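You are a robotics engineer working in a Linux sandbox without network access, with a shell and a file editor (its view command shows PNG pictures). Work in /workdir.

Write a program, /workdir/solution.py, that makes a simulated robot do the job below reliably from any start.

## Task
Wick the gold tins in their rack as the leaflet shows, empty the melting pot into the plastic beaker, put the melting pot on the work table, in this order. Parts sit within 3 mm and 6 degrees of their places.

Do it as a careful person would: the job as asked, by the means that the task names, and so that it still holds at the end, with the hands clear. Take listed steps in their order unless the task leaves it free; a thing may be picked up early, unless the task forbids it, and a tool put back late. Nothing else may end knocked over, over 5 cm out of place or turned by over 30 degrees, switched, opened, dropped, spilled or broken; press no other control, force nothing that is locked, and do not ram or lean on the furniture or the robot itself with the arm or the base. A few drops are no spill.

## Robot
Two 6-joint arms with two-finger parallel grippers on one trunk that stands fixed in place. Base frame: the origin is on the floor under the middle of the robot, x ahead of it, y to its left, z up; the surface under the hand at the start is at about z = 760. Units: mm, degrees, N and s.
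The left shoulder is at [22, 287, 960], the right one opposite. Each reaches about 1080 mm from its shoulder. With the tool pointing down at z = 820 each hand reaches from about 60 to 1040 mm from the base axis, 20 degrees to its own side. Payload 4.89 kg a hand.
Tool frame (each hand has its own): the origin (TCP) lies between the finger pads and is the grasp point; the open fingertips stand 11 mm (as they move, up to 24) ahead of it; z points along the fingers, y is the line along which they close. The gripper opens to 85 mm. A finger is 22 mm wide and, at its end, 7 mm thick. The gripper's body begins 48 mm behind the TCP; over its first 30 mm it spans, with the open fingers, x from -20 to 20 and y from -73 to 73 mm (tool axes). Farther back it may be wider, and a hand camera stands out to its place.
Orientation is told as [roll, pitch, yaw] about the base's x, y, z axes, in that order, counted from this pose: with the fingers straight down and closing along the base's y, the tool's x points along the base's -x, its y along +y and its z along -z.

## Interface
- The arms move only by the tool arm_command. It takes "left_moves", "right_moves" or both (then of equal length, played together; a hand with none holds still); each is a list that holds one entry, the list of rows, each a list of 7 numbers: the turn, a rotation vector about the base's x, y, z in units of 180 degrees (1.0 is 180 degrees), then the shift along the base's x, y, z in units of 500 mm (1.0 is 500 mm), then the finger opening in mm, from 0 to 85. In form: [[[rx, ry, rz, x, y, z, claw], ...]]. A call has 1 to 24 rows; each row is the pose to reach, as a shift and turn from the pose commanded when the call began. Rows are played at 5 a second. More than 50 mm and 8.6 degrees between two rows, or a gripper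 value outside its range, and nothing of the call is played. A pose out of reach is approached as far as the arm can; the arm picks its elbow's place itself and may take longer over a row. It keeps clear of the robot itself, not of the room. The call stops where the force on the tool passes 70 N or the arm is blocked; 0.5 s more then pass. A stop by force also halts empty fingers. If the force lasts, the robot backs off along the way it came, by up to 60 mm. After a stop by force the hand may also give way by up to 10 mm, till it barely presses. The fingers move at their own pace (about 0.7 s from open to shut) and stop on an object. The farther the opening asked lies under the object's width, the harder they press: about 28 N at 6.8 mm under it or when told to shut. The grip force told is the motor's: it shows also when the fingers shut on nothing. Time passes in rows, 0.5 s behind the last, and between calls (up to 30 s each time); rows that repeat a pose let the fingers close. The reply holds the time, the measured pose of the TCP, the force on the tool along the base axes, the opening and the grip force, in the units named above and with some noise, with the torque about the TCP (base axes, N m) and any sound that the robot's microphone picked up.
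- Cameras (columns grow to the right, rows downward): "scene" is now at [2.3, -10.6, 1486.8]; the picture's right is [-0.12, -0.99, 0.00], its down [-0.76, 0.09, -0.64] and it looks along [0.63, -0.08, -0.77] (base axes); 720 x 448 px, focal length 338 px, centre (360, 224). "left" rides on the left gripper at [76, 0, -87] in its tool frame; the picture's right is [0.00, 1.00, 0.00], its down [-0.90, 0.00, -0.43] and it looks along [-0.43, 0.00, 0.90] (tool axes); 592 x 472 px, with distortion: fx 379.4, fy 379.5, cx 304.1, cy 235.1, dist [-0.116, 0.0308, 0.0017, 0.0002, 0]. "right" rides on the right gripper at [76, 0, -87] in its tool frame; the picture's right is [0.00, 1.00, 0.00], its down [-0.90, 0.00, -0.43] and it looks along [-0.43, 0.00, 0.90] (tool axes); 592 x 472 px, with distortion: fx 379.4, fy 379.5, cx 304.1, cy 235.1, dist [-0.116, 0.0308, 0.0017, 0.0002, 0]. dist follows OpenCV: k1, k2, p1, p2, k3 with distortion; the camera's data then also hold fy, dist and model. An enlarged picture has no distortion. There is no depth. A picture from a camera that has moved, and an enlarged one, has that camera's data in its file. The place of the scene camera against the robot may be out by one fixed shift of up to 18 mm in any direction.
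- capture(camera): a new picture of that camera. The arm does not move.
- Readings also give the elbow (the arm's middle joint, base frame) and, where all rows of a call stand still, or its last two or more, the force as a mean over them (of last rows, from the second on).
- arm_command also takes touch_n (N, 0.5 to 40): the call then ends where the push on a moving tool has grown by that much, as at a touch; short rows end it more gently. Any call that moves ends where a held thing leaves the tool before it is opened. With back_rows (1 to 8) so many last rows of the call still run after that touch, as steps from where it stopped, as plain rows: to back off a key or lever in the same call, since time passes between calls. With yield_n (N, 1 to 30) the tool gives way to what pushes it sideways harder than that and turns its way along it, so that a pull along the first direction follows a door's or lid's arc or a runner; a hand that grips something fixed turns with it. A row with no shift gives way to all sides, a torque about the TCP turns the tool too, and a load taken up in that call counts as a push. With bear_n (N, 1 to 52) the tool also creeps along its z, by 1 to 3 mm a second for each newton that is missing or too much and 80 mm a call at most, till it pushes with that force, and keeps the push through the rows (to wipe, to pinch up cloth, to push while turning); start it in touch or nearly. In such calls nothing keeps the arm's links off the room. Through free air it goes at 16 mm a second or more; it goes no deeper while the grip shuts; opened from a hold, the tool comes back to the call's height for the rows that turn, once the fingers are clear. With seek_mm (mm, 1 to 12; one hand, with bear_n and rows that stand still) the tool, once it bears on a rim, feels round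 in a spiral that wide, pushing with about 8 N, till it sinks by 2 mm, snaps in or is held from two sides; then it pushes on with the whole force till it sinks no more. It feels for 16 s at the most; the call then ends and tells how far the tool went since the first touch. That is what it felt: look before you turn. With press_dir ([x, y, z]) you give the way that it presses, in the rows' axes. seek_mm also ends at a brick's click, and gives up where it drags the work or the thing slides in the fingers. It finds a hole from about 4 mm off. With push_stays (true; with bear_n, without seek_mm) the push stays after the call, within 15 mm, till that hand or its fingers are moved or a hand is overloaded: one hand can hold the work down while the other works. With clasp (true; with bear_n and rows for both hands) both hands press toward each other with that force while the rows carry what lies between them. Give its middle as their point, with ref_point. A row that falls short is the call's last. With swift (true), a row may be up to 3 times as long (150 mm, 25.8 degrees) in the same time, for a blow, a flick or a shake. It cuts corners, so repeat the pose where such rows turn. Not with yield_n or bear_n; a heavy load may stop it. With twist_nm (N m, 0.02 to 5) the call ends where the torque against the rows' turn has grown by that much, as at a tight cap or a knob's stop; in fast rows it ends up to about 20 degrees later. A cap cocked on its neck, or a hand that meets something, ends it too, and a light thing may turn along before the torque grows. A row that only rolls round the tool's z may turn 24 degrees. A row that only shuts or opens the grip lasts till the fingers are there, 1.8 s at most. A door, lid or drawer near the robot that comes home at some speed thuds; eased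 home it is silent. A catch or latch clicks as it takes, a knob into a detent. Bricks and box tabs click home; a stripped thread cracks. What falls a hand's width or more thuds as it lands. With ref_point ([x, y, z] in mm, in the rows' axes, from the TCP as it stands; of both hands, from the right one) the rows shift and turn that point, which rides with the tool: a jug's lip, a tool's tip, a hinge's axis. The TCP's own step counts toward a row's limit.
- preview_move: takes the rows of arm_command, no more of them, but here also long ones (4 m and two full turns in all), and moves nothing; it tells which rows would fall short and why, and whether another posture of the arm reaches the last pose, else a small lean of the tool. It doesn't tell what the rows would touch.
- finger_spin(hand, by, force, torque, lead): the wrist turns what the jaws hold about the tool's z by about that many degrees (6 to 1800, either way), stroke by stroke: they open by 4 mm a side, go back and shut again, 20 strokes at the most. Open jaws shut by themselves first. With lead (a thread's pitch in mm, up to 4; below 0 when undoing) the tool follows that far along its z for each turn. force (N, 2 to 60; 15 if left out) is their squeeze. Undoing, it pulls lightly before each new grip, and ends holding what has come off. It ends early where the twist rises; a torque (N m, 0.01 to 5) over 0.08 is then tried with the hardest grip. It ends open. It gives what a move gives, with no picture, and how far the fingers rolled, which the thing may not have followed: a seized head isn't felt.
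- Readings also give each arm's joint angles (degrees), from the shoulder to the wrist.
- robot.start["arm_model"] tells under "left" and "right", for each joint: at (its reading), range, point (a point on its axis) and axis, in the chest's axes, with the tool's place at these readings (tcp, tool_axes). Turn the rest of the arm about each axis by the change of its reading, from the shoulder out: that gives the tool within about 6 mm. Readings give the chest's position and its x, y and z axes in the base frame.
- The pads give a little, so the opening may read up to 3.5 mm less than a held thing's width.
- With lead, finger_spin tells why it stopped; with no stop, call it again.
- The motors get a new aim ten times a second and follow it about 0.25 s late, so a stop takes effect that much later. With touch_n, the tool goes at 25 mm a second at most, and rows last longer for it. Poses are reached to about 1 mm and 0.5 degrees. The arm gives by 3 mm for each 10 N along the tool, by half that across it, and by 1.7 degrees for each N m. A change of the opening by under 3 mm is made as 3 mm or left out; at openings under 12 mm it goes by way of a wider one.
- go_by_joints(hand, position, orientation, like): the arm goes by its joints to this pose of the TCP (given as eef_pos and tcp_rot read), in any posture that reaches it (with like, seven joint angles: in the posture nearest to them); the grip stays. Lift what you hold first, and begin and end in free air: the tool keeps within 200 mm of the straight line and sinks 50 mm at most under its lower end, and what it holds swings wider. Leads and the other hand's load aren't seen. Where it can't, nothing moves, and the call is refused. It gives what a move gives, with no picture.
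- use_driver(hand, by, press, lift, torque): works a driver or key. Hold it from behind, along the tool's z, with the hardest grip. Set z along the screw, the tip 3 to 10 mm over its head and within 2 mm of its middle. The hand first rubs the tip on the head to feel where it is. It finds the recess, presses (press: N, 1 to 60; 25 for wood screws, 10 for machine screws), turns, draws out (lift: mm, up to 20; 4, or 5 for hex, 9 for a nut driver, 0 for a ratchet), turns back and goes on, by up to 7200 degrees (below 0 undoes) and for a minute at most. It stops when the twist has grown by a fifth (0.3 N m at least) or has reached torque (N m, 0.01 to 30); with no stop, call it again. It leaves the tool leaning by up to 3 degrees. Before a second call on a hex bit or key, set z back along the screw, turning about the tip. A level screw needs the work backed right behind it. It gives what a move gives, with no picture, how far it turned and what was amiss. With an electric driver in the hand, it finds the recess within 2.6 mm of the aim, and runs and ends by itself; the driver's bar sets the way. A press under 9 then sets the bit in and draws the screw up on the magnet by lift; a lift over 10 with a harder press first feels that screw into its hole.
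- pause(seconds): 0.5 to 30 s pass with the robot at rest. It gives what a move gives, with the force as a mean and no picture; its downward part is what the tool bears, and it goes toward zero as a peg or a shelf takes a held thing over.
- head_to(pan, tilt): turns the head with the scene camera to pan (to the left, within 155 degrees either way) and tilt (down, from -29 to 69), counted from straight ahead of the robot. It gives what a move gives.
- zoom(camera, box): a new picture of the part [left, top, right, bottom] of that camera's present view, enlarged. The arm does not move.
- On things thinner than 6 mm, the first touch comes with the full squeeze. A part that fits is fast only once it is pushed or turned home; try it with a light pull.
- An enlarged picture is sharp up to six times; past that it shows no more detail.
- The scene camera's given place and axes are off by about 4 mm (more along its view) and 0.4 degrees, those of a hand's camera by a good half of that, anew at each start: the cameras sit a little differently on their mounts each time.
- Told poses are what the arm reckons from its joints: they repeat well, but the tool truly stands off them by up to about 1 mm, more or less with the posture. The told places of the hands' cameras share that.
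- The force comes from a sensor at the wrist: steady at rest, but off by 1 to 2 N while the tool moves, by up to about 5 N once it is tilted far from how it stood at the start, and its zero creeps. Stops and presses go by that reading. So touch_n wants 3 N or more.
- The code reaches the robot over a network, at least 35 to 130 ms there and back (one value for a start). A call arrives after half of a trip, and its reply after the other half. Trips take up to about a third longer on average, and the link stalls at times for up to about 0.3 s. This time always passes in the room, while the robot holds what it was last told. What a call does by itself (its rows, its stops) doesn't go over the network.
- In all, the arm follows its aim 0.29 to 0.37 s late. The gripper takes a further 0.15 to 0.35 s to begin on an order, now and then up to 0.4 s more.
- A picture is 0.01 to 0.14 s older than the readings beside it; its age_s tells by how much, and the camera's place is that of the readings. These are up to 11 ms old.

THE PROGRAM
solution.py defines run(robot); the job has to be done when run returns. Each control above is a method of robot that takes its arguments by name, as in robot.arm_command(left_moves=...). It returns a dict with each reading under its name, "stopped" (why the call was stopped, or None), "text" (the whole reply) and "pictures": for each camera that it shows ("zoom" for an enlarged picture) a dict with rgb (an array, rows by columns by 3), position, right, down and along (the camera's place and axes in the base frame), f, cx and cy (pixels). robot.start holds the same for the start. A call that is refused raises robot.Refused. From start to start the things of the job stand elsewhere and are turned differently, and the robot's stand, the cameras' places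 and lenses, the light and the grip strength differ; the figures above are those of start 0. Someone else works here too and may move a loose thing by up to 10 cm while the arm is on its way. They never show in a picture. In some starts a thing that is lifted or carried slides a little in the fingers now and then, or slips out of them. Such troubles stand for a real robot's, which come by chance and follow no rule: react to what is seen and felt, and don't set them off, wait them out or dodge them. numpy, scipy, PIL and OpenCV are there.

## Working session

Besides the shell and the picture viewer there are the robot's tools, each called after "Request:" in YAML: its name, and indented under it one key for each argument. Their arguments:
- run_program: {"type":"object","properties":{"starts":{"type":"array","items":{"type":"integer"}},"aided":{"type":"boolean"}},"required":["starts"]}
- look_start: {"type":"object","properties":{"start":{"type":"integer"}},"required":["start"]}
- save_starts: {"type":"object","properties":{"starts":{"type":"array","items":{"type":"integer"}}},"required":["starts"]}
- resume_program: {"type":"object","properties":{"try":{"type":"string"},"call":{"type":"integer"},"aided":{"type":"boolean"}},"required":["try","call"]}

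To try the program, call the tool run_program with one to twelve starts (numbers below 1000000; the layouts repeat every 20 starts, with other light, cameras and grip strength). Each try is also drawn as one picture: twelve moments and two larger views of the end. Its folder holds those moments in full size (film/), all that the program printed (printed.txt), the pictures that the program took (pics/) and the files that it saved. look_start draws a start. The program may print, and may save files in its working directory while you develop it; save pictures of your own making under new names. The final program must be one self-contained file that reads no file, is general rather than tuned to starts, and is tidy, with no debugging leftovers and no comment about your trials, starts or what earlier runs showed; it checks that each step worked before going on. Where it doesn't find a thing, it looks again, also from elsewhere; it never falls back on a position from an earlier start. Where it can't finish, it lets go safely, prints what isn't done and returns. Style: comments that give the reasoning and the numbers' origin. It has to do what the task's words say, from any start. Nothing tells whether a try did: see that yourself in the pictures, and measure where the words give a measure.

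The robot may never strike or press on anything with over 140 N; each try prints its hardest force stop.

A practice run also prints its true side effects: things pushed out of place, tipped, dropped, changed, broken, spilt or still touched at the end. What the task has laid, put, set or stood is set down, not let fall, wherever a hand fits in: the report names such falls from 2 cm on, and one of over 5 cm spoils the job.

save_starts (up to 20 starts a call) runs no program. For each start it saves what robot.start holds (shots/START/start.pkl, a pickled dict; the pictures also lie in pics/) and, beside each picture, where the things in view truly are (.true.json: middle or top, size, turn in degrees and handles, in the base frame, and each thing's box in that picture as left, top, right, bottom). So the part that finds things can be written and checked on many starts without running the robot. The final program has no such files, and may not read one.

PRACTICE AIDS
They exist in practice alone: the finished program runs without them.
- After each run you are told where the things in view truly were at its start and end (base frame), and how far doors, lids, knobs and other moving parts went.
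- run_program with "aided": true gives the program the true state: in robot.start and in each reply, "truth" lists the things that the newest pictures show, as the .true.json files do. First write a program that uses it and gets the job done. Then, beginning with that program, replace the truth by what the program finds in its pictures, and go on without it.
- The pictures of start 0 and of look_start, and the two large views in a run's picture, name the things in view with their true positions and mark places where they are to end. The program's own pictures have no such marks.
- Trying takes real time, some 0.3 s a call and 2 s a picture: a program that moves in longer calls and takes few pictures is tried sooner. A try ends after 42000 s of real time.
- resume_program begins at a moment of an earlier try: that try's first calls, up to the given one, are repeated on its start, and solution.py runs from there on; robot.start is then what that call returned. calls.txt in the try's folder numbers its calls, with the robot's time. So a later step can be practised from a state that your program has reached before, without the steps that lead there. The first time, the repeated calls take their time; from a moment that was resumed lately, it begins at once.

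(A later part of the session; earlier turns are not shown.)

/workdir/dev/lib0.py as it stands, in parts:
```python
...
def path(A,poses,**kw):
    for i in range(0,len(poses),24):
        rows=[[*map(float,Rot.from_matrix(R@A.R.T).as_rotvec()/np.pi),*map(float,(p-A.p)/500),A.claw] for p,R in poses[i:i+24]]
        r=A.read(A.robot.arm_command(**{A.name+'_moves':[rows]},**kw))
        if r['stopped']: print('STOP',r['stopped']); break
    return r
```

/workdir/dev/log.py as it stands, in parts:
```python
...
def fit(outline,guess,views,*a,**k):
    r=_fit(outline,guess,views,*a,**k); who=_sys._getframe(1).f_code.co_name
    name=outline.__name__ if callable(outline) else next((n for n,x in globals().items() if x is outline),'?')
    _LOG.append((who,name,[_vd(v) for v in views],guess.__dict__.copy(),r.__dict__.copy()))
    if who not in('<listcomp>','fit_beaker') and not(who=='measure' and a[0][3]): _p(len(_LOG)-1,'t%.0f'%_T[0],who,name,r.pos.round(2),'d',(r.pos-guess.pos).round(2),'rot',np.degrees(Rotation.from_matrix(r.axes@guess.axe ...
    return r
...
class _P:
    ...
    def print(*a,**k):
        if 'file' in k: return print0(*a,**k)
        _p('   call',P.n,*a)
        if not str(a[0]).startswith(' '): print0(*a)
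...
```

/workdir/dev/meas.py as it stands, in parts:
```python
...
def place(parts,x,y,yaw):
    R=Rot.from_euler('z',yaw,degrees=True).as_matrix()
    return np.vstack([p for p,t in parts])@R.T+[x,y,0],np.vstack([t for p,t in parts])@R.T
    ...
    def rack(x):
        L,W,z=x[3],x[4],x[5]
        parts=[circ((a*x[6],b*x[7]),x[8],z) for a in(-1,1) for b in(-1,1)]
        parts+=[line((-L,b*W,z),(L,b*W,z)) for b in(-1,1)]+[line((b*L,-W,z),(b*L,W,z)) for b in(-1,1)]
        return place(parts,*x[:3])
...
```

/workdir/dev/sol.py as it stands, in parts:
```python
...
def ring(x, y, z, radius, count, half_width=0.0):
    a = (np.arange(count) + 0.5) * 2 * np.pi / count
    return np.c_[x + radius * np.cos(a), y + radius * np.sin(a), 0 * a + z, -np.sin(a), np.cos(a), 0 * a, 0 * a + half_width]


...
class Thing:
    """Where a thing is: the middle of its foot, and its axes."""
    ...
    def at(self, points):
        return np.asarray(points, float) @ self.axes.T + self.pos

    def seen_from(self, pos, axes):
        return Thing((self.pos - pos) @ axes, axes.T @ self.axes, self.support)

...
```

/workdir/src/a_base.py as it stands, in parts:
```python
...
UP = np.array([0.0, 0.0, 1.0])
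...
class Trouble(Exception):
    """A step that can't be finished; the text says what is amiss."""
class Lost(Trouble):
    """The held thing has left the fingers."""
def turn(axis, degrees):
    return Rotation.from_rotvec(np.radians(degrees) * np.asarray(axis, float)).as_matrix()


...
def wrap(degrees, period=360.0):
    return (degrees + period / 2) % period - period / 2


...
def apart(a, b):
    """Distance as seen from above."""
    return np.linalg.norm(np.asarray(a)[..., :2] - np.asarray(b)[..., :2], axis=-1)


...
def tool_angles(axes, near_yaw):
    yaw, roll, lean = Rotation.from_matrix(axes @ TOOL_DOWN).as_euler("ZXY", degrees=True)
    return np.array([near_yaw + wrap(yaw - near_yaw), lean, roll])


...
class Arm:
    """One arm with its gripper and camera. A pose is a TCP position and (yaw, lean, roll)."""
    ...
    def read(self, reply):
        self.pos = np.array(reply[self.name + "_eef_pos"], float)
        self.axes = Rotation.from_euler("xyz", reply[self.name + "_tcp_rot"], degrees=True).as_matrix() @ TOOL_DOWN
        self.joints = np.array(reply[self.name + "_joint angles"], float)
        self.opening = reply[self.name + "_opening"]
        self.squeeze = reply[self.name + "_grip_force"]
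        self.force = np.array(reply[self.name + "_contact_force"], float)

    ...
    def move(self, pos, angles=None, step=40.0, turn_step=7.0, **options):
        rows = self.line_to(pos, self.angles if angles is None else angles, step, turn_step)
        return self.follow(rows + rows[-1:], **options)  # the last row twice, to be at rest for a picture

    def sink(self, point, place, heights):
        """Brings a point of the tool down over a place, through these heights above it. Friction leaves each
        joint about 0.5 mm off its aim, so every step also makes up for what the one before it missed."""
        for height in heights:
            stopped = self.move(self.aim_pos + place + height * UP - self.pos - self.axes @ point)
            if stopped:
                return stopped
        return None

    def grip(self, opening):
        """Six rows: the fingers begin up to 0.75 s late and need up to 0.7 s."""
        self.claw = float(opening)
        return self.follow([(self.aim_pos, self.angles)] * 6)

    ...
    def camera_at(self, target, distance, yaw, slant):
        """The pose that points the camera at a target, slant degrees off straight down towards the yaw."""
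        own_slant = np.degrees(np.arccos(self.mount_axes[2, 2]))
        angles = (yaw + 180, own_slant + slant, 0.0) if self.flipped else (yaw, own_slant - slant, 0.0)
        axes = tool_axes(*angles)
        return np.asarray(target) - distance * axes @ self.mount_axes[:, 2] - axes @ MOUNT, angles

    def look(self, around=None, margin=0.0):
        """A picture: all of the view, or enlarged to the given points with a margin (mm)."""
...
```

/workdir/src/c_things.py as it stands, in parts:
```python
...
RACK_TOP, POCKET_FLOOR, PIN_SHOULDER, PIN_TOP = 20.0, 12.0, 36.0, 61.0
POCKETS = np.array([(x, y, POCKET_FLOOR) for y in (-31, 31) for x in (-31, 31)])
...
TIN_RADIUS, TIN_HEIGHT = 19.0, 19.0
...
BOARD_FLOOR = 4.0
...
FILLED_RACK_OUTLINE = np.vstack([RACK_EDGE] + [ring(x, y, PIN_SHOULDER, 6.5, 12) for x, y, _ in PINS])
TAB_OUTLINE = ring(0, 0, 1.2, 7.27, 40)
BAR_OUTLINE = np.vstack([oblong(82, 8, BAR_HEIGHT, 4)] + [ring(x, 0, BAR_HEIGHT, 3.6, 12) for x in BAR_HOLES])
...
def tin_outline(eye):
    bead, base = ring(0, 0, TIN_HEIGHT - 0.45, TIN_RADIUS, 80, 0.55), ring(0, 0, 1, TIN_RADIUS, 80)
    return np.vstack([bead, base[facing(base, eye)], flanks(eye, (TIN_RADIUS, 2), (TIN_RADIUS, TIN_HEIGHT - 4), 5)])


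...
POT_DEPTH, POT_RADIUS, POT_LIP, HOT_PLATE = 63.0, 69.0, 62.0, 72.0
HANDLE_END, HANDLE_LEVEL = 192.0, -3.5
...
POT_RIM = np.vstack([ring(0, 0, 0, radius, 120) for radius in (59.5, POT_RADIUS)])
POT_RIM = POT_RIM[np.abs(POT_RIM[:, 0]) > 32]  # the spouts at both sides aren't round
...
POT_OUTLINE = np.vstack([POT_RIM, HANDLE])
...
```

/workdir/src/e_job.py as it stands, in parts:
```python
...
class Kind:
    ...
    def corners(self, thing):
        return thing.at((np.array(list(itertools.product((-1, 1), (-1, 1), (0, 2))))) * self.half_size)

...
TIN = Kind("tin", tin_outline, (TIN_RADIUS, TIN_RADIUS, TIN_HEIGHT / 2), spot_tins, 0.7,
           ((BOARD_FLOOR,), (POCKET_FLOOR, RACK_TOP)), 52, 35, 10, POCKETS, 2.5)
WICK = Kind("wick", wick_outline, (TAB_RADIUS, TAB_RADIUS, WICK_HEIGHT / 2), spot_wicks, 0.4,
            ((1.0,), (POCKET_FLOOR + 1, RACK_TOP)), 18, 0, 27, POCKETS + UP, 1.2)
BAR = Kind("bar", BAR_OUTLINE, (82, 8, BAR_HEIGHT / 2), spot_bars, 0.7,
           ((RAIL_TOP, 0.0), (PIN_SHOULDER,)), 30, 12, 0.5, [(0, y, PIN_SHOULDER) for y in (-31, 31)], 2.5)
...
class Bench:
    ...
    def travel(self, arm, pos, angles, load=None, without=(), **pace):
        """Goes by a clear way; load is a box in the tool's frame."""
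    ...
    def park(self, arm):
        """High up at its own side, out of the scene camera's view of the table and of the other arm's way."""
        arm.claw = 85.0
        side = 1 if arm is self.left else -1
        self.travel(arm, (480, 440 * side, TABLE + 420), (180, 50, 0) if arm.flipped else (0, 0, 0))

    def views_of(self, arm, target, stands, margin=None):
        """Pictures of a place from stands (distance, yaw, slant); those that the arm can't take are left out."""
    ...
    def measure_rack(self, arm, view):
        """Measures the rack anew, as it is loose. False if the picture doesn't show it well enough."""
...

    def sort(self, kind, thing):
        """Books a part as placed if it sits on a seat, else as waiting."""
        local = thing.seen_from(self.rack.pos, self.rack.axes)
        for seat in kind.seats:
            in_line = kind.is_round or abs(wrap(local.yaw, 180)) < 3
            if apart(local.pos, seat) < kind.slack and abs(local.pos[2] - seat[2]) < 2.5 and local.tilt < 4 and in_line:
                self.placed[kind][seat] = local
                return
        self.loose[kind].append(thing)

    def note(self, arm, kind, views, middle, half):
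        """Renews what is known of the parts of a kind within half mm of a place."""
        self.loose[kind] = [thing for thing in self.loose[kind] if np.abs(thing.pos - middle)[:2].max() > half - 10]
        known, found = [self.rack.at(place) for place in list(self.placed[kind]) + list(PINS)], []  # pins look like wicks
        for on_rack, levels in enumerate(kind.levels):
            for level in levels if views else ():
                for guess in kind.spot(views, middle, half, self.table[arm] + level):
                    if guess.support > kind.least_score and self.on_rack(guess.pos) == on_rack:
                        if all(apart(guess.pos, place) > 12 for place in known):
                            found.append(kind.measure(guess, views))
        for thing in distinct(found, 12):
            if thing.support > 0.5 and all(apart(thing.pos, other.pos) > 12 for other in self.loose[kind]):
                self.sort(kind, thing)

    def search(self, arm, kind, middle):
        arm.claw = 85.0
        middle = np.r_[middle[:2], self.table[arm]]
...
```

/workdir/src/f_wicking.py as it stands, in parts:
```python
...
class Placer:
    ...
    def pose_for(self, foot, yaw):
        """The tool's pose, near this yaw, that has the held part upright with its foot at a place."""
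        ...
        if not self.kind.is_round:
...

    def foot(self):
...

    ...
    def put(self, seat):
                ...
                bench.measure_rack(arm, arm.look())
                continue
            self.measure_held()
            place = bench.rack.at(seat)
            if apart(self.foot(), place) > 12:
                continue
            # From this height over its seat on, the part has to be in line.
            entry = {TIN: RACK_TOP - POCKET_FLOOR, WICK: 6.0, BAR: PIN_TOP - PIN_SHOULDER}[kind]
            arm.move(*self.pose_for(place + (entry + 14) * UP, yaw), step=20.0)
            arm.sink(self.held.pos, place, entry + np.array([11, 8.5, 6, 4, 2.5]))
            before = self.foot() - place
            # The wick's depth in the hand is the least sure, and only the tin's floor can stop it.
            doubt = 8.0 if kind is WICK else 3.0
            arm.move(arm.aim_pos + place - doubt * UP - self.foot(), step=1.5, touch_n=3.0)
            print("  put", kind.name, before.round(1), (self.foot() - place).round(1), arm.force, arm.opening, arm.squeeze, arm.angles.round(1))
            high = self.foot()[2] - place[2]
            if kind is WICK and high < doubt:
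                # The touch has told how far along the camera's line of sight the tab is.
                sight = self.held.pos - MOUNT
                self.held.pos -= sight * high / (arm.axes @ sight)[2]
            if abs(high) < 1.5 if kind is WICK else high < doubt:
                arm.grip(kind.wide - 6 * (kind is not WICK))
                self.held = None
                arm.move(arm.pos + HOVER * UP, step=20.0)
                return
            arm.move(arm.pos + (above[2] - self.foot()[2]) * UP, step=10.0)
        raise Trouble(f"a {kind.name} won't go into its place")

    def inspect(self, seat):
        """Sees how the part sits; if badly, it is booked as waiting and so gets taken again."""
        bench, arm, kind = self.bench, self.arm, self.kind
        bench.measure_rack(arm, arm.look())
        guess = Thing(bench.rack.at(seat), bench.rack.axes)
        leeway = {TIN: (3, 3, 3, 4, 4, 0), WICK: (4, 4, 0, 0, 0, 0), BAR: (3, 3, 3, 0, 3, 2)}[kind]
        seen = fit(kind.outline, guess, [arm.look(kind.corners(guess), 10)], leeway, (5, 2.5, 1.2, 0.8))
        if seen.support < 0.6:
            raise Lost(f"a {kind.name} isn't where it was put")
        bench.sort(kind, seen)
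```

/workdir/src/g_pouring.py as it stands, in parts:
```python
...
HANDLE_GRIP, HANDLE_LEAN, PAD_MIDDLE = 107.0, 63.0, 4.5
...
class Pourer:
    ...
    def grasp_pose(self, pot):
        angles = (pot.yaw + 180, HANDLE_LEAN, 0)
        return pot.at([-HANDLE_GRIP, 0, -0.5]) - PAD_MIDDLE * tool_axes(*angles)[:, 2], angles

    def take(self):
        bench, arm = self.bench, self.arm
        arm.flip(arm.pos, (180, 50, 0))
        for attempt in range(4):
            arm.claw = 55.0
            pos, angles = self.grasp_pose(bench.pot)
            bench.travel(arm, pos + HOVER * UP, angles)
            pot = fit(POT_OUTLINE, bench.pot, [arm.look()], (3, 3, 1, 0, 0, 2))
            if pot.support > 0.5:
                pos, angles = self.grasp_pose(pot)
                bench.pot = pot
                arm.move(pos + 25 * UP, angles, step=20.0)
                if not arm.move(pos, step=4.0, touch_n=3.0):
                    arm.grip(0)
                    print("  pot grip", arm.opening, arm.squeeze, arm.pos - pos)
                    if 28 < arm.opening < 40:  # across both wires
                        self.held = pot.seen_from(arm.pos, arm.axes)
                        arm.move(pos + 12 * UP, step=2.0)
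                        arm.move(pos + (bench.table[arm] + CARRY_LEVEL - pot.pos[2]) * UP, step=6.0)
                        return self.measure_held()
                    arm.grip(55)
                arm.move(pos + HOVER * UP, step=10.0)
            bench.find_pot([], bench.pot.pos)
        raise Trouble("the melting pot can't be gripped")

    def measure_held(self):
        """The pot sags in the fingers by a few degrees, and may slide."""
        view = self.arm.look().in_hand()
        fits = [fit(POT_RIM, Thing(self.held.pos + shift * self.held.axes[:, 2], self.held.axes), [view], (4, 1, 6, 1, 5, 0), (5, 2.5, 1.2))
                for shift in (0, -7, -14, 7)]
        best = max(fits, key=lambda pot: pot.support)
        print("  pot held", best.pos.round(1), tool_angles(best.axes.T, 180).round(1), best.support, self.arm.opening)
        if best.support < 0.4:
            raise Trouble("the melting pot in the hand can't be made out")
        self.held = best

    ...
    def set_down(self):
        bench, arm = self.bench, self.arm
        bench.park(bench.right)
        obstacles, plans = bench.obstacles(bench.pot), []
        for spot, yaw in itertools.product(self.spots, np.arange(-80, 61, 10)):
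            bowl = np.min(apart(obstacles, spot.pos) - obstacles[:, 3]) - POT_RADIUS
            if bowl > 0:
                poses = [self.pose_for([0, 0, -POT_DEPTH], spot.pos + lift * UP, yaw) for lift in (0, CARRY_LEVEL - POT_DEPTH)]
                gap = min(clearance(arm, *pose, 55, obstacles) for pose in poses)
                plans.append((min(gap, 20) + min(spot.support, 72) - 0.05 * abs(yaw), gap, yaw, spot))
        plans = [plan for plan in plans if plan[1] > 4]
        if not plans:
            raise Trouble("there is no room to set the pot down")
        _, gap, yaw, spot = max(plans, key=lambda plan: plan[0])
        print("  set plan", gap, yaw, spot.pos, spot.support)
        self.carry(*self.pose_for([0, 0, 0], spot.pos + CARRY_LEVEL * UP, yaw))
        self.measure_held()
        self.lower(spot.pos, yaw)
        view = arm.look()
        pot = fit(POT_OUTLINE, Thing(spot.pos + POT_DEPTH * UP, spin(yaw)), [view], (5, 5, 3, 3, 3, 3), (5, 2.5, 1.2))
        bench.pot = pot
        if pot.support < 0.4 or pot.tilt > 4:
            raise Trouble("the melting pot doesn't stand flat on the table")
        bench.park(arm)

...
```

```bash
cd /workdir && sed -E 's/ +/ /g' runs/021*/dev.txt | cut -c1-250
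```

```text
x [0, 0, 0] [0.3, 0, 0] -> [0. 0. 0.1] [0. 0. 0.] [ 450.2 -99.5 1000.4]
x [0, 0, 0] [0.3, 0, 0] -> [0. 0. 0.] [0. 0. 0.] [ 450.2 -99.5 1000.4]
x [0, 0, 0] [0.3, 0, 0] -> [ 1. 0. -0.3] [0. 0. 0.] [ 451.2 -99.5 1000.1]
x [0, 0, 0] [0.3, 0, 0] -> [ 0. 0. -0.1] [0. 0. 0.] [ 451.2 -99.5 1000. ]
x [0, 0, 0] [0.3, 0, 0] -> [0. 0. 0.] [0. 0. 0.] [ 451.2 -99.5 1000. ]
x [0, 0, 0] [0.3, 0, 0] -> [0. 0. 0.] [0. 0. 0.] [ 451.2 -99.5 1000. ]
x [0, 0, 0] [0.3, 0, 0] -> [ 0.9 -0.1 0. ] [0. 0. 0.] [ 452.1 -99.6 1000. ]
x [0, 0, 0] [0.3, 0, 0] -> [0. 0. 0.] [0. 0. 0.] [ 452.1 -99.6 1000. ]
x [0, 0, 0] [0.3, 0, 0] -> [0. 0. 0.1] [0. 0. 0.] [ 452.1 -99.6 1000.1]
x [0, 0, 0] [0.3, 0, 0] -> [1.4 0. 0. ] [0. 0. 0.] [ 453.5 -99.6 1000.1]
time: 14.5
left_eef_pos: [453.5, -99.6, 1000.1]
left_tcp_rot: [0.1, 0.1, 59.8]
left_contact_force: [-0.5, 0.4, 0.5]
left_moment: [-0.07, -0.06, 0.02]
left_opening: 85.0
left_grip_force: 0.0
left_joint angles: [40.9, 22.4, 0.0, 84.0, 106.3, 89.8, 100.8]
left_elbow: [177.9, 309.0, 1353.0]
right_eef_pos: [473.0, -392.1, 1183.4]
right_tcp_rot: [-0.2, -0.1, 0.0]
right_contact_force: [-0.1, 0.1, 0.1]
right_moment: [-0.01, -0.01, 0.0]
right_opening: 85.0
right_grip_force: 0.1
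right_joint angles: [-14.9, -13.2, 0.0, 95.6, 82.5, 90.1, -14.9]
right_elbow: [-31.9, -388.0, 1374.0]
left joints allow a turn about the tool's z of: [270.0, -70.0]
chest position: [-0.0, -0.2, 960.0]
chest axes: [[1.0, 0.0, 0.0], [0.0, 1.0, 0.0], [0.0, 0.0, 1.0]]
head pan, tilt: [-1.0, 48.4]
y [0, 0, 0] [0, -0.3, -2] -> [-0.2 -0.2 -1.8] [0. 0. 0.] [453.3 -99.8 998.3]
y [0, 0, 0] [0, -0.3, -2] -> [ 0.1 -0.8 -2. ] [0. 0. 0.] [ 453.4 -100.6 996.3]
y [0, 0, 0] [0, -0.3, -2] -> [-0.1 -0.1 -2.5] [0. 0. 0.] [ 453.3 -100.7 993.8]
y [0, 0, 0] [0, -0.3, -2] -> [ 0.1 0.2 -1.7] [0. 0. 0.] [ 453.4 -100.5 992.1]
y [0, 0, 0] [0, -0.3, -2] -> [-0.2 -0.9 -2.1] [0. 0. 0.] [ 453.2 -101.4 990. ]
y [0, 0, 0] [0, -0.3, -2] -> [ 0.3 0.3 -2. ] [0. 0. 0.] [ 453.5 -101.1 988. ]
y [0, 0, 0] [0, -0.3, -2] -> [-0.2 -0.1 -2.1] [0. 0. 0.] [ 453.3 -101.2 985.9]
y [0, 0, 0] [0, -0.3, -2] -> [-0.1 -1. -1.9] [0. 0. 0.] [ 453.2 -102.2 984. ]
ry [0, 0.2, 0] [0, 0, 0] -> [0.1 0. 0.1] [0. 0. 0.] [ 453.3 -102.2 984.1]
ry [0, 0.2, 0] [0, 0, 0] -> [0. 0. 0.] [0. 0. 0.] [ 453.3 -102.2 984.1]
ry [0, 0.2, 0] [0, 0, 0] -> [0.1 0.1 0. ] [-0.06 0.5 -0. ] [ 453.4 -102.1 984.1]
ry [0, 0.2, 0] [0, 0, 0] -> [ 0. -0.1 0. ] [0. 0. 0.] [ 453.4 -102.2 984.1]
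ry [0, 0.2, 0] [0, 0, 0] -> [ 0.2 0.1 -0.1] [ 0.08 0.53 -0. ] [ 453.6 -102.1 984. ]
ry [0, 0.2, 0] [0, 0, 0] -> [-0.1 -0.1 0.1] [0. 0. 0.] [ 453.5 -102.2 984.1]
ry [0, 0.2, 0] [0, 0, 0] -> [0. 0. 0.] [0. 0. 0.] [ 453.5 -102.2 984.1]
ry [0, 0.2, 0] [0, 0, 0] -> [0. 0.1 0. ] [-0.06 0.5 -0.01] [ 453.5 -102.1 984.1]
rx [-0.35, 0, 0] [0, 0, -2] -> [-0.6 0. -1.9] [0. 0. 0.] [ 452.9 -102.1 982.2]
rx [-0.35, 0, 0] [0, 0, -2] -> [ 0. -0.2 -2.1] [-0.45 0.03 0. ] [ 452.9 -102.3 980.1]
rx [-0.35, 0, 0] [0, 0, -2] -> [-0.2 0.3 -2.1] [-0.5 -0.06 0.01] [ 452.7 -102. 978. ]
rx [-0.35, 0, 0] [0, 0, -2] -> [ 0.2 0.1 -1.9] [-0.53 0.08 0.01] [ 452.9 -101.9 976.1]
rx [-0.35, 0, 0] [0, 0, -2] -> [ 0.1 0.2 -1.9] [0. 0. 0.] [ 453. -101.7 974.2]
rx [-0.35, 0, 0] [0, 0, -2] -> [-0.1 -0.2 -2.1] [-0.5 -0.06 0.01] [ 452.9 -101.9 972.1]
ref [0, 0, 1] [0, 0, 0] -> [ 0.1 -1. -0.1] [-0. 0. 1.1] [ 453. -102.9 972. ]
ref [0, 0, 1] [0, 0, 0] -> [0. 0. 0.] [ 0. -0. 1.] [ 453. -102.9 972. ]
ref [0, 0, 1] [0, 0, 0] -> [0. 0. 0.] [ 0. -0. 1.] [ 453. -102.9 972. ]
ref [0, 0, 1] [0, 0, 0] -> [0. 0. 0.1] [0. 0. 1.] [ 453. -102.9 972.1]
ref [0, 0, 1] [0, 0, 0] -> [-0.3 -0.9 0. ] [-0. 0. 1.] [ 452.7 -103.8 972.1]
ref [0, 0, 1] [0, 0, 0] -> [0.1 0. 0.1] [-0. 0. 1.] [ 452.8 -103.8 972.2]
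touch [0, 0, 0] [0.3, 0, -2] -> [ 1. 0. -2.] [0. 0. 0.] [ 453.8 -103.8 970.2]
touch [0, 0, 0] [0.3, 0, -2] -> [ 0.1 -0.1 -2.1] [0. 0. 0.] [ 453.9 -103.9 968.1]
touch [0, 0, 0] [0.3, 0, -2] -> [-0.1 0.2 -2. ] [0. 0. 0.] [ 453.8 -103.7 966.1]
touch [0, 0, 0] [0.3, 0, -2] -> [ 0. -0.1 -2. ] [0. 0. 0.] [ 453.8 -103.8 964.1]
touch [0, 0, 0] [0.3, 0, -2] -> [ 0.9 0. -2.1] [0. 0. 0.] [ 454.7 -103.8 962. ]
touch [0, 0, 0] [0.3, 0, -2] -> [-0.1 -0.2 -1.9] [0. 0. 0.] [ 454.6 -104. 960.1]
```

```bash
cd /workdir
python3 - <<'P'
def sub(f,a,b):
    s=open(f).read(); assert s.count(a)==1,(f,a,s.count(a)); open(f,'w').write(s.replace(a,b))
def between(f,a,b,new):
    s=open(f).read(); i=s.index(a); j=s.index(b,i); open(f,'w').write(s[:i]+new+s[j:])
between('src/a_base.py','    def sink(','    def grip(','''    def sink(self, point, place, heights, most_tilt):
        """Brings a point of the tool down over a place, through these heights above it. The arm shifts in
        whole millimetres and turns in half degrees, so a slight tilt about the TCP makes up the last fraction."""
        upright, tilt = self.aim_axes, np.zeros(2)
        for height in heights:
            lever = self.axes @ point
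            per_degree = np.radians(-lever[2])
            miss = place + height * UP - self.pos - lever
            miss[:2] += per_degree * tilt
            shift = np.where(np.abs(miss) > 0.65, miss.round(), 0)
            tilt = np.clip(np.round(2 * (miss - shift)[:2] / per_degree) / 2, -most_tilt, most_tilt)
            stopped = self.move(self.aim_pos + shift, tool_angles(turn([tilt[1], -tilt[0], 0], 1) @ upright, self.angles[0]), touch_n=4.0)
            if stopped:
                return stopped
        return None

''')
sub('src/c_things.py','''TAB_OUTLINE = ring''','''TIN_RIM = ring(0, 0, TIN_HEIGHT - 0.45, TIN_RADIUS, 80, 0.55)
TAB_OUTLINE = ring''')
sub('src/c_things.py','''    bead, base = ring(0, 0, TIN_HEIGHT - 0.45, TIN_RADIUS, 80, 0.55), ring(0, 0, 1, TIN_RADIUS, 80)
    return np.vstack([bead, base''','''    base = ring(0, 0, 1, TIN_RADIUS, 80)
    return np.vstack([TIN_RIM, base''')
between('src/e_job.py','    def sort(','    def note(','''    def seated(self, kind, thing):
        """Books a part as placed if it sits on a seat."""
        local = thing.seen_from(self.rack.pos, self.rack.axes)
        for seat in kind.seats:
            in_line = kind.is_round or abs(wrap(local.yaw, 180)) < 3
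            if apart(local.pos, seat) < kind.slack and abs(local.pos[2] - seat[2]) < 2.5 and local.tilt < 4 and in_line:
                self.placed[kind][seat] = local
                return True
        return False

''')
sub('src/e_job.py','''                self.sort(kind, thing)
''','''                if not self.seated(kind, thing):
                    self.loose[kind].append(thing)
''')
sub('src/e_job.py','((BOARD_FLOOR,), (POCKET_FLOOR, RACK_TOP))','((BOARD_FLOOR, 0.0), (POCKET_FLOOR, RACK_TOP))')
between('src/f_wicking.py','            arm.move(*self.pose_for(place + (entry + 14)','            high = self.foot()','''            # The wick's depth in the hand is the least sure, and only the tin's floor can stop it.
            doubt = 8.0 if kind is WICK else 3.0
            touched = (arm.move(*self.pose_for(place + (entry + 12) * UP, yaw), step=5.0, touch_n=4.0)
                       or arm.sink(self.held.pos, place, entry + np.array([9, 6, 4, 2]), 1.0 if kind.is_round else 0.0))
            before = self.foot() - place
            touched = touched or arm.move(arm.aim_pos - (self.foot()[2] - place[2] + doubt + 1) * UP, step=1.5, touch_n=3.0)
            print("  put", kind.name, before.round(1), (self.foot() - place).round(1), arm.force, arm.opening, arm.squeeze, arm.angles.round(1), bool(touched))
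''')
sub('src/f_wicking.py','''            if abs(high) < 1.5 if kind is WICK else high < doubt:''','''            if touched and abs(high) < (1.5 if kind is WICK else doubt):''')
s=open('src/f_wicking.py').read(); s=s[:s.index('    def inspect(')]+'''    def inspect(self, seat):
        """Sees how the part sits. One picture tells depth poorly, so a doubtful part is left to a search."""
        bench, arm, kind = self.bench, self.arm, self.kind
        bench.travel(arm, *arm.camera_at(bench.rack.at(seat), 220, arm.angles[0], 23))
        bench.measure_rack(arm, arm.look())
        guess = Thing(bench.rack.at(seat), bench.rack.axes)
        outline, leeway = {TIN: (TIN_RIM, (3, 3, 0, 4, 4, 0)), WICK: (wick_outline, (4, 4, 0, 0, 0, 0)),
                           BAR: (BAR_OUTLINE, (3, 3, 3, 0, 3, 2))}[kind]
        seen = fit(outline, guess, [arm.look(kind.corners(guess), 10)], leeway)
        if seen.support < 0.6 or not bench.seated(kind, seen):
            raise Lost(f"a {kind.name} doesn't sit well")
'''
open('src/f_wicking.py','w').write(s)
g='src/g_pouring.py'
sub(g,'pot.at([-HANDLE_GRIP, 0, -0.5])','pot.at([-HANDLE_GRIP, 0, HANDLE_LEVEL])')
sub(g,'''            pot = fit(POT_OUTLINE, bench.pot, [arm.look()], (3, 3, 1, 0, 0, 2))
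            if pot.support > 0.5:''','''            bench.pot.pos[2] = bench.table[arm] + HOT_PLATE + POT_DEPTH  # one picture would tell the height less well
            pot = fit(POT_OUTLINE, bench.pot, [arm.look()], (3, 3, 0, 0, 0, 2), (5, 2.5, 1.2))
            if pot.support > 0.45:''')
between(g,'        fits = [fit(POT_RIM, Thing(self.held.pos + shift','        print("  pot held"','''        pads, best = np.array([0, 0, PAD_MIDDLE]), Thing(self.held.pos)
        for slide, sag in itertools.product((0, 6, 12), (0, 3, 6, -3, 9, 12, 16, 20)):
            swing = turn([0, 1, 0], -sag)
            guess = Thing(pads + swing @ (self.held.at([slide, 0, 0]) - pads), swing @ self.held.axes)
            best = max(best, fit(POT_RIM, guess, [view], (3, 1, 3, 1, 3, 0), (4, 2, 1.2)), key=lambda pot: pot.support)
            if best.support > 0.78:
                break
''')
sub(g,'''        if best.support < 0.4:
            raise Trouble("the melting pot in''','''        if best.support < 0.5:
            raise Trouble("the melting pot in''')
sub(g,'(5, 5, 3, 3, 3, 3), (5, 2.5, 1.2))','(5, 5, 1, 3, 3, 3), (5, 2.5, 1.2))')
sub(g,'''    bench.park(bench.right)
    pourer = Pourer''','''    for seat in BAR.seats:
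        side = bench.rack.yaw + (-90 if seat[1] > 0 else 90)
        for v in bench.views_of(bench.right, bench.rack.at(seat) - 5 * UP, [(220, wrap(side), 30)], 55):
            for p in POCKETS:
                if p[1] == seat[1]:
                    fit(wick_outline, Thing(bench.rack.at(p + UP)), [v], (3, 3, 0, 0, 0, 0))
    bench.park(bench.right)
    pourer = Pourer''')
P
./build.sh dev/log.py; python3 -c "import sys; sys.path.insert(0,'dev'); import sol"
```

```text
(no output)
```

Request:
run_program:
  starts: [1,3,4,5,6,7]

```text
start 1: the program ran to its end; ended at 655 s after 330 calls; force stops 0; side effects: none; picture: runs/022_start1/film.png
truly, at the start (base frame, mm): wicking rack middle [647.0, 95.0, 790.0], turned 89.0 degrees; gold tealight tin middle [611.0, 324.0, 773.0], turned -95.0 degrees; gold tealight tin middle [605.0, 252.0, 773.0], turned -95.0 degrees; gold tealight tin middle [538.0, 313.0, 773.0], turned -79.0 degrees; gold tealight tin middle [525.0, 251.0, 773.0], turned -136.0 degrees; tabbed wick middle [461.0, -204.0, 780.0], turned 43.0 degrees; tabbed wick middle [517.0, -111.0, 784.0], turned -88.0 degrees; tabbed wick middle [462.0, -66.0, 780.0], turned -107.0 degrees; tabbed wick middle [461.0, -127.0, 780.0], turned -45.0 degrees; wick bar middle [578.0, -131.0, 779.0], turned -88.0 degrees; wick bar middle [628.0, -129.0, 779.0], turned -88.0 degrees; melting pot middle [882.0, 424.0, 864.0], turned -109.0 degrees; plastic beaker middle [794.0, 249.0, 816.0], turned 132.0 degrees; work table top [865.0, -223.0, 760.0], turned -90.0 degrees; tin board middle [572.0, 291.0, 764.0], turned -95.0 degrees
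truly, at the end (base frame, mm): wicking rack middle [647.0, 95.0, 790.0], turned 89.0 degrees; gold tealight tin middle [679.0, 124.0, 781.0], turned -79.0 degrees; gold tealight tin middle [677.0, 63.0, 781.0], turned -65.0 degrees; gold tealight tin middle [617.0, 126.0, 781.0], turned -93.0 degrees; gold tealight tin middle [616.0, 65.0, 781.0], turned -150.0 degrees; tabbed wick middle [679.0, 125.0, 793.0], turned -88.0 degrees; tabbed wick middle [678.0, 63.0, 793.0], turned -107.0 degrees; wick bar middle [616.0, 96.0, 800.0], turned -91.0 degrees; wick bar middle [679.0, 94.0, 800.0], turned -91.0 degrees; melting pot middle [723.0, -42.0, 792.0], turned -70.0 degrees; plastic beaker middle [794.0, 249.0, 816.0], turned 132.0 degrees; work table top [865.0, -223.0, 760.0], turned -90.0 degrees; wicking leaflet middle [601.0, -476.0, 893.0], turned -85.0 degrees
truly, parts that move: power strip switch turns from -12 (shut) to 12 (open) degrees: 12 at the start, 12 to 12 on the way, 12 at the end; heat dial turns from 0 (shut) to 180 (open) degrees: 0 at the start, 0 to 0 on the way, 0 at the end

start 3: the program ran to its end; ended at 612 s after 306 calls; force stops 0; side effects: none; picture: runs/022_start3/film.png
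truly, at the start (base frame, mm): wicking rack middle [443.0, -15.0, 790.0], turned -89.0 degrees; gold tealight tin middle [443.0, 227.0, 773.0], turned -85.0 degrees; gold tealight tin middle [449.0, 155.0, 773.0], turned -85.0 degrees; gold tealight tin middle [372.0, 221.0, 773.0], turned -85.0 degrees; gold tealight tin middle [359.0, 156.0, 773.0], turned 22.0 degrees; tabbed wick middle [310.0, -272.0, 780.0], turned 96.0 degrees; tabbed wick middle [328.0, -317.0, 780.0], turned -135.0 degrees; tabbed wick middle [360.0, -251.0, 784.0], turned -89.0 degrees; tabbed wick middle [361.0, -295.0, 784.0], turned -89.0 degrees; wick bar middle [420.0, -228.0, 779.0], turned -89.0 degrees; wick bar middle [470.0, -228.0, 779.0], turned -89.0 degrees; melting pot middle [750.0, 332.0, 864.0], turned -100.0 degrees; plastic beaker middle [590.0, 139.0, 805.0], turned -131.0 degrees; work table top [715.0, -323.0, 760.0], turned -90.0 degrees; tin board middle [410.0, 188.0, 764.0], turned -85.0 degrees; wood slice coaster middle [697.0, 164.0, 765.0], turned -54.0 degrees
truly, at the end (base frame, mm): wicking rack middle [443.0, -15.0, 790.0], turned -89.0 degrees; gold tealight tin middle [411.0, 15.0, 781.0], turned -71.0 degrees; gold tealight tin middle [413.0, -47.0, 781.0], turned -55.0 degrees; gold tealight tin middle [474.0, 17.0, 781.0], turned 171.0 degrees; gold tealight tin middle [474.0, -46.0, 781.0], turned 7.0 degrees; tabbed wick middle [474.0, 16.0, 793.0], turned -90.0 degrees; tabbed wick middle [475.0, -46.0, 793.0], turned -89.0 degrees; wick bar middle [475.0, -15.0, 800.0], turned -90.0 degrees; wick bar middle [413.0, -15.0, 800.0], turned -89.0 degrees; melting pot middle [556.0, -143.0, 792.0], turned -70.0 degrees; plastic beaker middle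 [590.0, 139.0, 805.0], turned -131.0 degrees; work table top [715.0, -323.0, 760.0], turned -90.0 degrees; wicking leaflet middle [441.0, -580.0, 893.0], turned -93.0 degrees; empty tealight tin middle [699.0, 578.0, 870.0], turned -107.0 degrees; empty tealight tin middle [725.0, 506.0, 868.0], turned -93.0 degrees; empty tealight tin middle [700.0, 546.0, 855.0], turned -90.0 degrees
truly, parts that move: power strip switch turns from -12 (shut) to 12 (open) degrees: 12 at the start, 12 to 12 on the way, 12 at the end; heat dial turns from 0 (shut) to 180 (open) degrees: 0 at the start, 0 to 0 on the way, 0 at the end

start 4: the program ran to its end; ended at 189 s after 88 calls; force stops 0; side effects: wk tin2 is still touched; picture: runs/022_start4/film.png
truly, at the start (base frame, mm): wicking rack middle [606.0, -53.0, 790.0], turned 13.0 degrees; gold tealight tin middle [596.0, 174.0, 773.0], turned -98.0 degrees; gold tealight tin middle [590.0, 117.0, 773.0], turned 67.0 degrees; gold tealight tin middle [525.0, 184.0, 773.0], turned -98.0 degrees; gold tealight tin middle [507.0, 123.0, 773.0], turned 129.0 degrees; tabbed wick middle [457.0, -176.0, 780.0], turned -158.0 degrees; tabbed wick middle [459.0, -235.0, 780.0], turned -1.0 degrees; tabbed wick middle [644.0, -156.0, 780.0], turned 9.0 degrees; tabbed wick middle [456.0, -290.0, 780.0], turned -114.0 degrees; wick bar middle [555.0, -235.0, 779.0], turned -90.0 degrees; wick bar middle [605.0, -235.0, 779.0], turned -90.0 degrees; melting pot middle [876.0, 326.0, 864.0], turned -106.0 degrees; plastic beaker middle [733.0, 152.0, 805.0], turned 167.0 degrees; work table top [865.0, -322.0, 760.0], turned -90.0 degrees; power strip switch middle [706.0, 454.0, 790.0], turned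 to 12.0 degrees (shut -12.0, open 12.0); tin board middle [556.0, 143.0, 764.0], turned -98.0 degrees
truly, at the end (base frame, mm): wicking rack middle [606.0, -53.0, 790.0], turned 13.0 degrees; gold tealight tin middle [596.0, 174.0, 773.0], turned -98.0 degrees; gold tealight tin middle [582.0, -91.0, 844.0], turned -105.0 degrees; gold tealight tin middle [525.0, 184.0, 773.0], turned -98.0 degrees; gold tealight tin middle [507.0, 123.0, 773.0], turned 129.0 degrees; tabbed wick middle [457.0, -176.0, 780.0], turned -158.0 degrees; tabbed wick middle [459.0, -235.0, 780.0], turned -1.0 degrees; tabbed wick middle [644.0, -156.0, 780.0], turned 9.0 degrees; tabbed wick middle [456.0, -290.0, 780.0], turned -114.0 degrees; wick bar middle [555.0, -235.0, 779.0], turned -90.0 degrees; wick bar middle [605.0, -235.0, 779.0], turned -90.0 degrees; plastic beaker middle [733.0, 152.0, 805.0], turned 167.0 degrees; work table top [865.0, -322.0, 760.0], turned -90.0 degrees; wick board middle [550.0, -235.0, 767.0], turned -90.0 degrees; paper tissue middle [774.0, -2.0, 765.0], its own corners [[788.0, 46.0, 762.0], [784.0, 47.0, 762.0], [784.0, 46.0, 763.0], [788.0, 45.0, 764.0]], 28% lying open; paper tissue middle [781.0, -13.0, 767.0], its own corners [[785.0, 36.0, 766.0], [781.0, 36.0, 766.0], [781.0, 36.0, 767.0], [785.0, 36.0, 767.0]], 29% lying open
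truly, parts that move: power strip switch turns from -12 (shut) to 12 (open) degrees: 12 at the start, 12 to 12 on the way, 12 at the end
Trouble(f"a {kind.name} won't go into its place")
<run_path>.Trouble: a tin won't go into its place

start 5: the program ran to its end; ended at 636 s after 314 calls; force stops 0; side effects: none; picture: runs/022_start5/film.png
truly, at the start (base frame, mm): wicking rack middle [404.0, 29.0, 790.0], turned 48.0 degrees; gold tealight tin middle [443.0, 273.0, 773.0], turned -88.0 degrees; gold tealight tin middle [445.0, 201.0, 773.0], turned -88.0 degrees; gold tealight tin middle [351.0, 274.0, 773.0], turned -61.0 degrees; gold tealight tin middle [373.0, 199.0, 773.0], turned -88.0 degrees; tabbed wick middle [307.0, -102.0, 780.0], turned -157.0 degrees; tabbed wick middle [488.0, -174.0, 780.0], turned 11.0 degrees; tabbed wick middle [345.0, -207.0, 784.0], turned -90.0 degrees; tabbed wick middle [345.0, -251.0, 784.0], turned -90.0 degrees; wick bar middle [405.0, -185.0, 779.0], turned -90.0 degrees; wick bar middle [455.0, -185.0, 779.0], turned -90.0 degrees; melting pot middle [713.0, 373.0, 864.0], turned -110.0 degrees; plastic beaker middle [528.0, 195.0, 805.0], turned 103.0 degrees; work table top [715.0, -272.0, 760.0], turned -90.0 degrees
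truly, at the end (base frame, mm): wicking rack middle [404.0, 29.0, 790.0], turned 48.0 degrees; gold tealight tin middle [361.0, 26.0, 781.0], turned 2.0 degrees; gold tealight tin middle [406.0, -15.0, 781.0], turned -73.0 degrees; gold tealight tin middle [449.0, 30.0, 781.0], turned -61.0 degrees; gold tealight tin middle [402.0, 72.0, 781.0], turned -58.0 degrees; tabbed wick middle [448.0, 31.0, 793.0], turned -90.0 degrees; wick bar middle [382.0, 49.0, 800.0], turned -132.0 degrees; wick bar middle [428.0, 8.0, 800.0], turned -132.0 degrees; melting pot middle [532.0, -93.0, 792.0], turned -70.0 degrees; plastic beaker middle [528.0, 195.0, 805.0], turned 103.0 degrees; work table top [715.0, -272.0, 760.0], turned -90.0 degrees; wicking leaflet middle [523.0, -531.0, 893.0], turned -90.0 degrees; power strip switch middle [552.0, 513.0, 790.0], turned to 12.0 degrees (shut -12.0, open 12.0); empty tealight tin middle [725.0, 556.0, 868.0], turned -93.0 degrees; hot plate plug middle [633.0, 512.0, 790.0], turned -91.0 degrees; empty tealight tin middle [699.0, 628.0, 870.0], turned -107.0 degrees
truly, parts that move: power strip switch turns from -12 (shut) to 12 (open) degrees: 12 at the start, 12 to 12 on the way, 12 at the end; heat dial turns from 0 (shut) to 180 (open) degrees: 0 at the start, 0 to 0 on the way, 0 at the end

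start 6: the program ran to its end; ended at 659 s after 332 calls; force stops 0; side effects: none; picture: runs/022_start6/film.png
truly, at the start (base frame, mm): wicking rack middle [440.0, -134.0, 790.0], turned -173.0 degrees; gold tealight tin middle [449.0, 68.0, 773.0], turned 180.0 degrees; gold tealight tin middle [440.0, 1.0, 773.0], turned 19.0 degrees; gold tealight tin middle [370.0, 104.0, 773.0], turned -129.0 degrees; gold tealight tin middle [376.0, 0.0, 773.0], turned -169.0 degrees; tabbed wick middle [354.0, -439.0, 780.0], turned -154.0 degrees; tabbed wick middle [371.0, -260.0, 784.0], turned 43.0 degrees; tabbed wick middle [307.0, -236.0, 780.0], turned 7.0 degrees; tabbed wick middle [371.0, -392.0, 784.0], turned -90.0 degrees; wick bar middle [431.0, -326.0, 779.0], turned -90.0 degrees; wick bar middle [481.0, -327.0, 779.0], turned -90.0 degrees; melting pot middle [732.0, 224.0, 864.0], turned -109.0 degrees; plastic beaker middle [614.0, 31.0, 810.0], turned 43.0 degrees; work table top [715.0, -422.0, 760.0], turned -90.0 degrees; wick board middle [426.0, -326.0, 767.0], turned -90.0 degrees; tin board middle [415.0, 54.0, 764.0], turned -80.0 degrees
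truly, at the end (base frame, mm): wicking rack middle [440.0, -134.0, 790.0], turned -173.0 degrees; gold tealight tin middle [405.0, -106.0, 781.0], turned 119.0 degrees; gold tealight tin middle [413.0, -168.0, 781.0], turned 18.0 degrees; gold tealight tin middle [466.0, -99.0, 781.0], turned -140.0 degrees; gold tealight tin middle [474.0, -160.0, 781.0], turned -168.0 degrees; tabbed wick middle [413.0, -168.0, 793.0], turned -154.0 degrees; tabbed wick middle [467.0, -99.0, 793.0], turned 43.0 degrees; tabbed wick middle [475.0, -160.0, 793.0], turned 7.0 degrees; tabbed wick middle [406.0, -106.0, 793.0], turned -90.0 degrees; wick bar middle [437.0, -103.0, 800.0], turned -173.0 degrees; wick bar middle [444.0, -164.0, 800.0], turned -173.0 degrees; melting pot middle [554.0, -233.0, 792.0], turned -80.0 degrees; plastic beaker middle [614.0, 31.0, 810.0], turned 43.0 degrees; work table top [715.0, -422.0, 760.0], turned -90.0 degrees; empty tealight tin middle [699.0, 478.0, 870.0], turned -107.0 degrees; empty tealight tin middle [700.0, 446.0, 855.0], turned -90.0 degrees
truly, parts that move: power strip switch turns from -12 (shut) to 12 (open) degrees: 12 at the start, 12 to 12 on the way, 12 at the end

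start 7: the program ran to its end; ended at 656 s after 332 calls; force stops 0; side effects: none; picture: runs/022_start7/film.png
truly, at the start (base frame, mm): wicking rack middle [577.0, 39.0, 790.0], turned -86.0 degrees; gold tealight tin middle [511.0, 260.0, 773.0], turned -90.0 degrees; gold tealight tin middle [511.0, 188.0, 773.0], turned -90.0 degrees; gold tealight tin middle [439.0, 261.0, 773.0], turned -90.0 degrees; gold tealight tin middle [428.0, 202.0, 773.0], turned 88.0 degrees; tabbed wick middle [445.0, -119.0, 784.0], turned -90.0 degrees; tabbed wick middle [588.0, -158.0, 780.0], turned 18.0 degrees; tabbed wick middle [445.0, -207.0, 784.0], turned -90.0 degrees; tabbed wick middle [460.0, -83.0, 780.0], turned 103.0 degrees; wick bar middle [505.0, -185.0, 779.0], turned -90.0 degrees; wick bar middle [555.0, -185.0, 779.0], turned -90.0 degrees; melting pot middle [819.0, 370.0, 864.0], turned -110.0 degrees; plastic beaker middle [742.0, 174.0, 816.0], turned 115.0 degrees; work table top [815.0, -272.0, 760.0], turned -90.0 degrees; tin board middle [475.0, 225.0, 764.0], turned -90.0 degrees; wick board middle [500.0, -185.0, 767.0], turned -90.0 degrees
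truly, at the end (base frame, mm): wicking rack middle [577.0, 39.0, 790.0], turned -86.0 degrees; gold tealight tin middle [606.0, 71.0, 781.0], turned -90.0 degrees; gold tealight tin middle [610.0, 10.0, 781.0], turned -60.0 degrees; gold tealight tin middle [544.0, 67.0, 781.0], turned -15.0 degrees; gold tealight tin middle [548.0, 5.0, 781.0], turned -38.0 degrees; tabbed wick middle [610.0, 10.0, 793.0], turned -90.0 degrees; tabbed wick middle [549.0, 6.0, 793.0], turned -90.0 degrees; wick bar middle [546.0, 37.0, 800.0], turned -86.0 degrees; wick bar middle [608.0, 41.0, 800.0], turned -86.0 degrees; melting pot middle [601.0, -153.0, 792.0], turned -91.0 degrees; plastic beaker middle [742.0, 174.0, 816.0], turned 115.0 degrees; work table top [815.0, -272.0, 760.0], turned -90.0 degrees; wicking leaflet middle [584.0, -506.0, 893.0], turned -92.0 degrees; power strip switch middle [658.0, 511.0, 790.0], turned to 12.0 degrees (shut -12.0, open 12.0)
truly, parts that move: power strip switch turns from -12 (shut) to 12 (open) degrees: 12 at the start, 12 to 12 on the way, 12 at the end; heat dial turns from 0 (shut) to 180 (open) degrees: 0 at the start, 0 to 0 on the way, 0 at the end
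```

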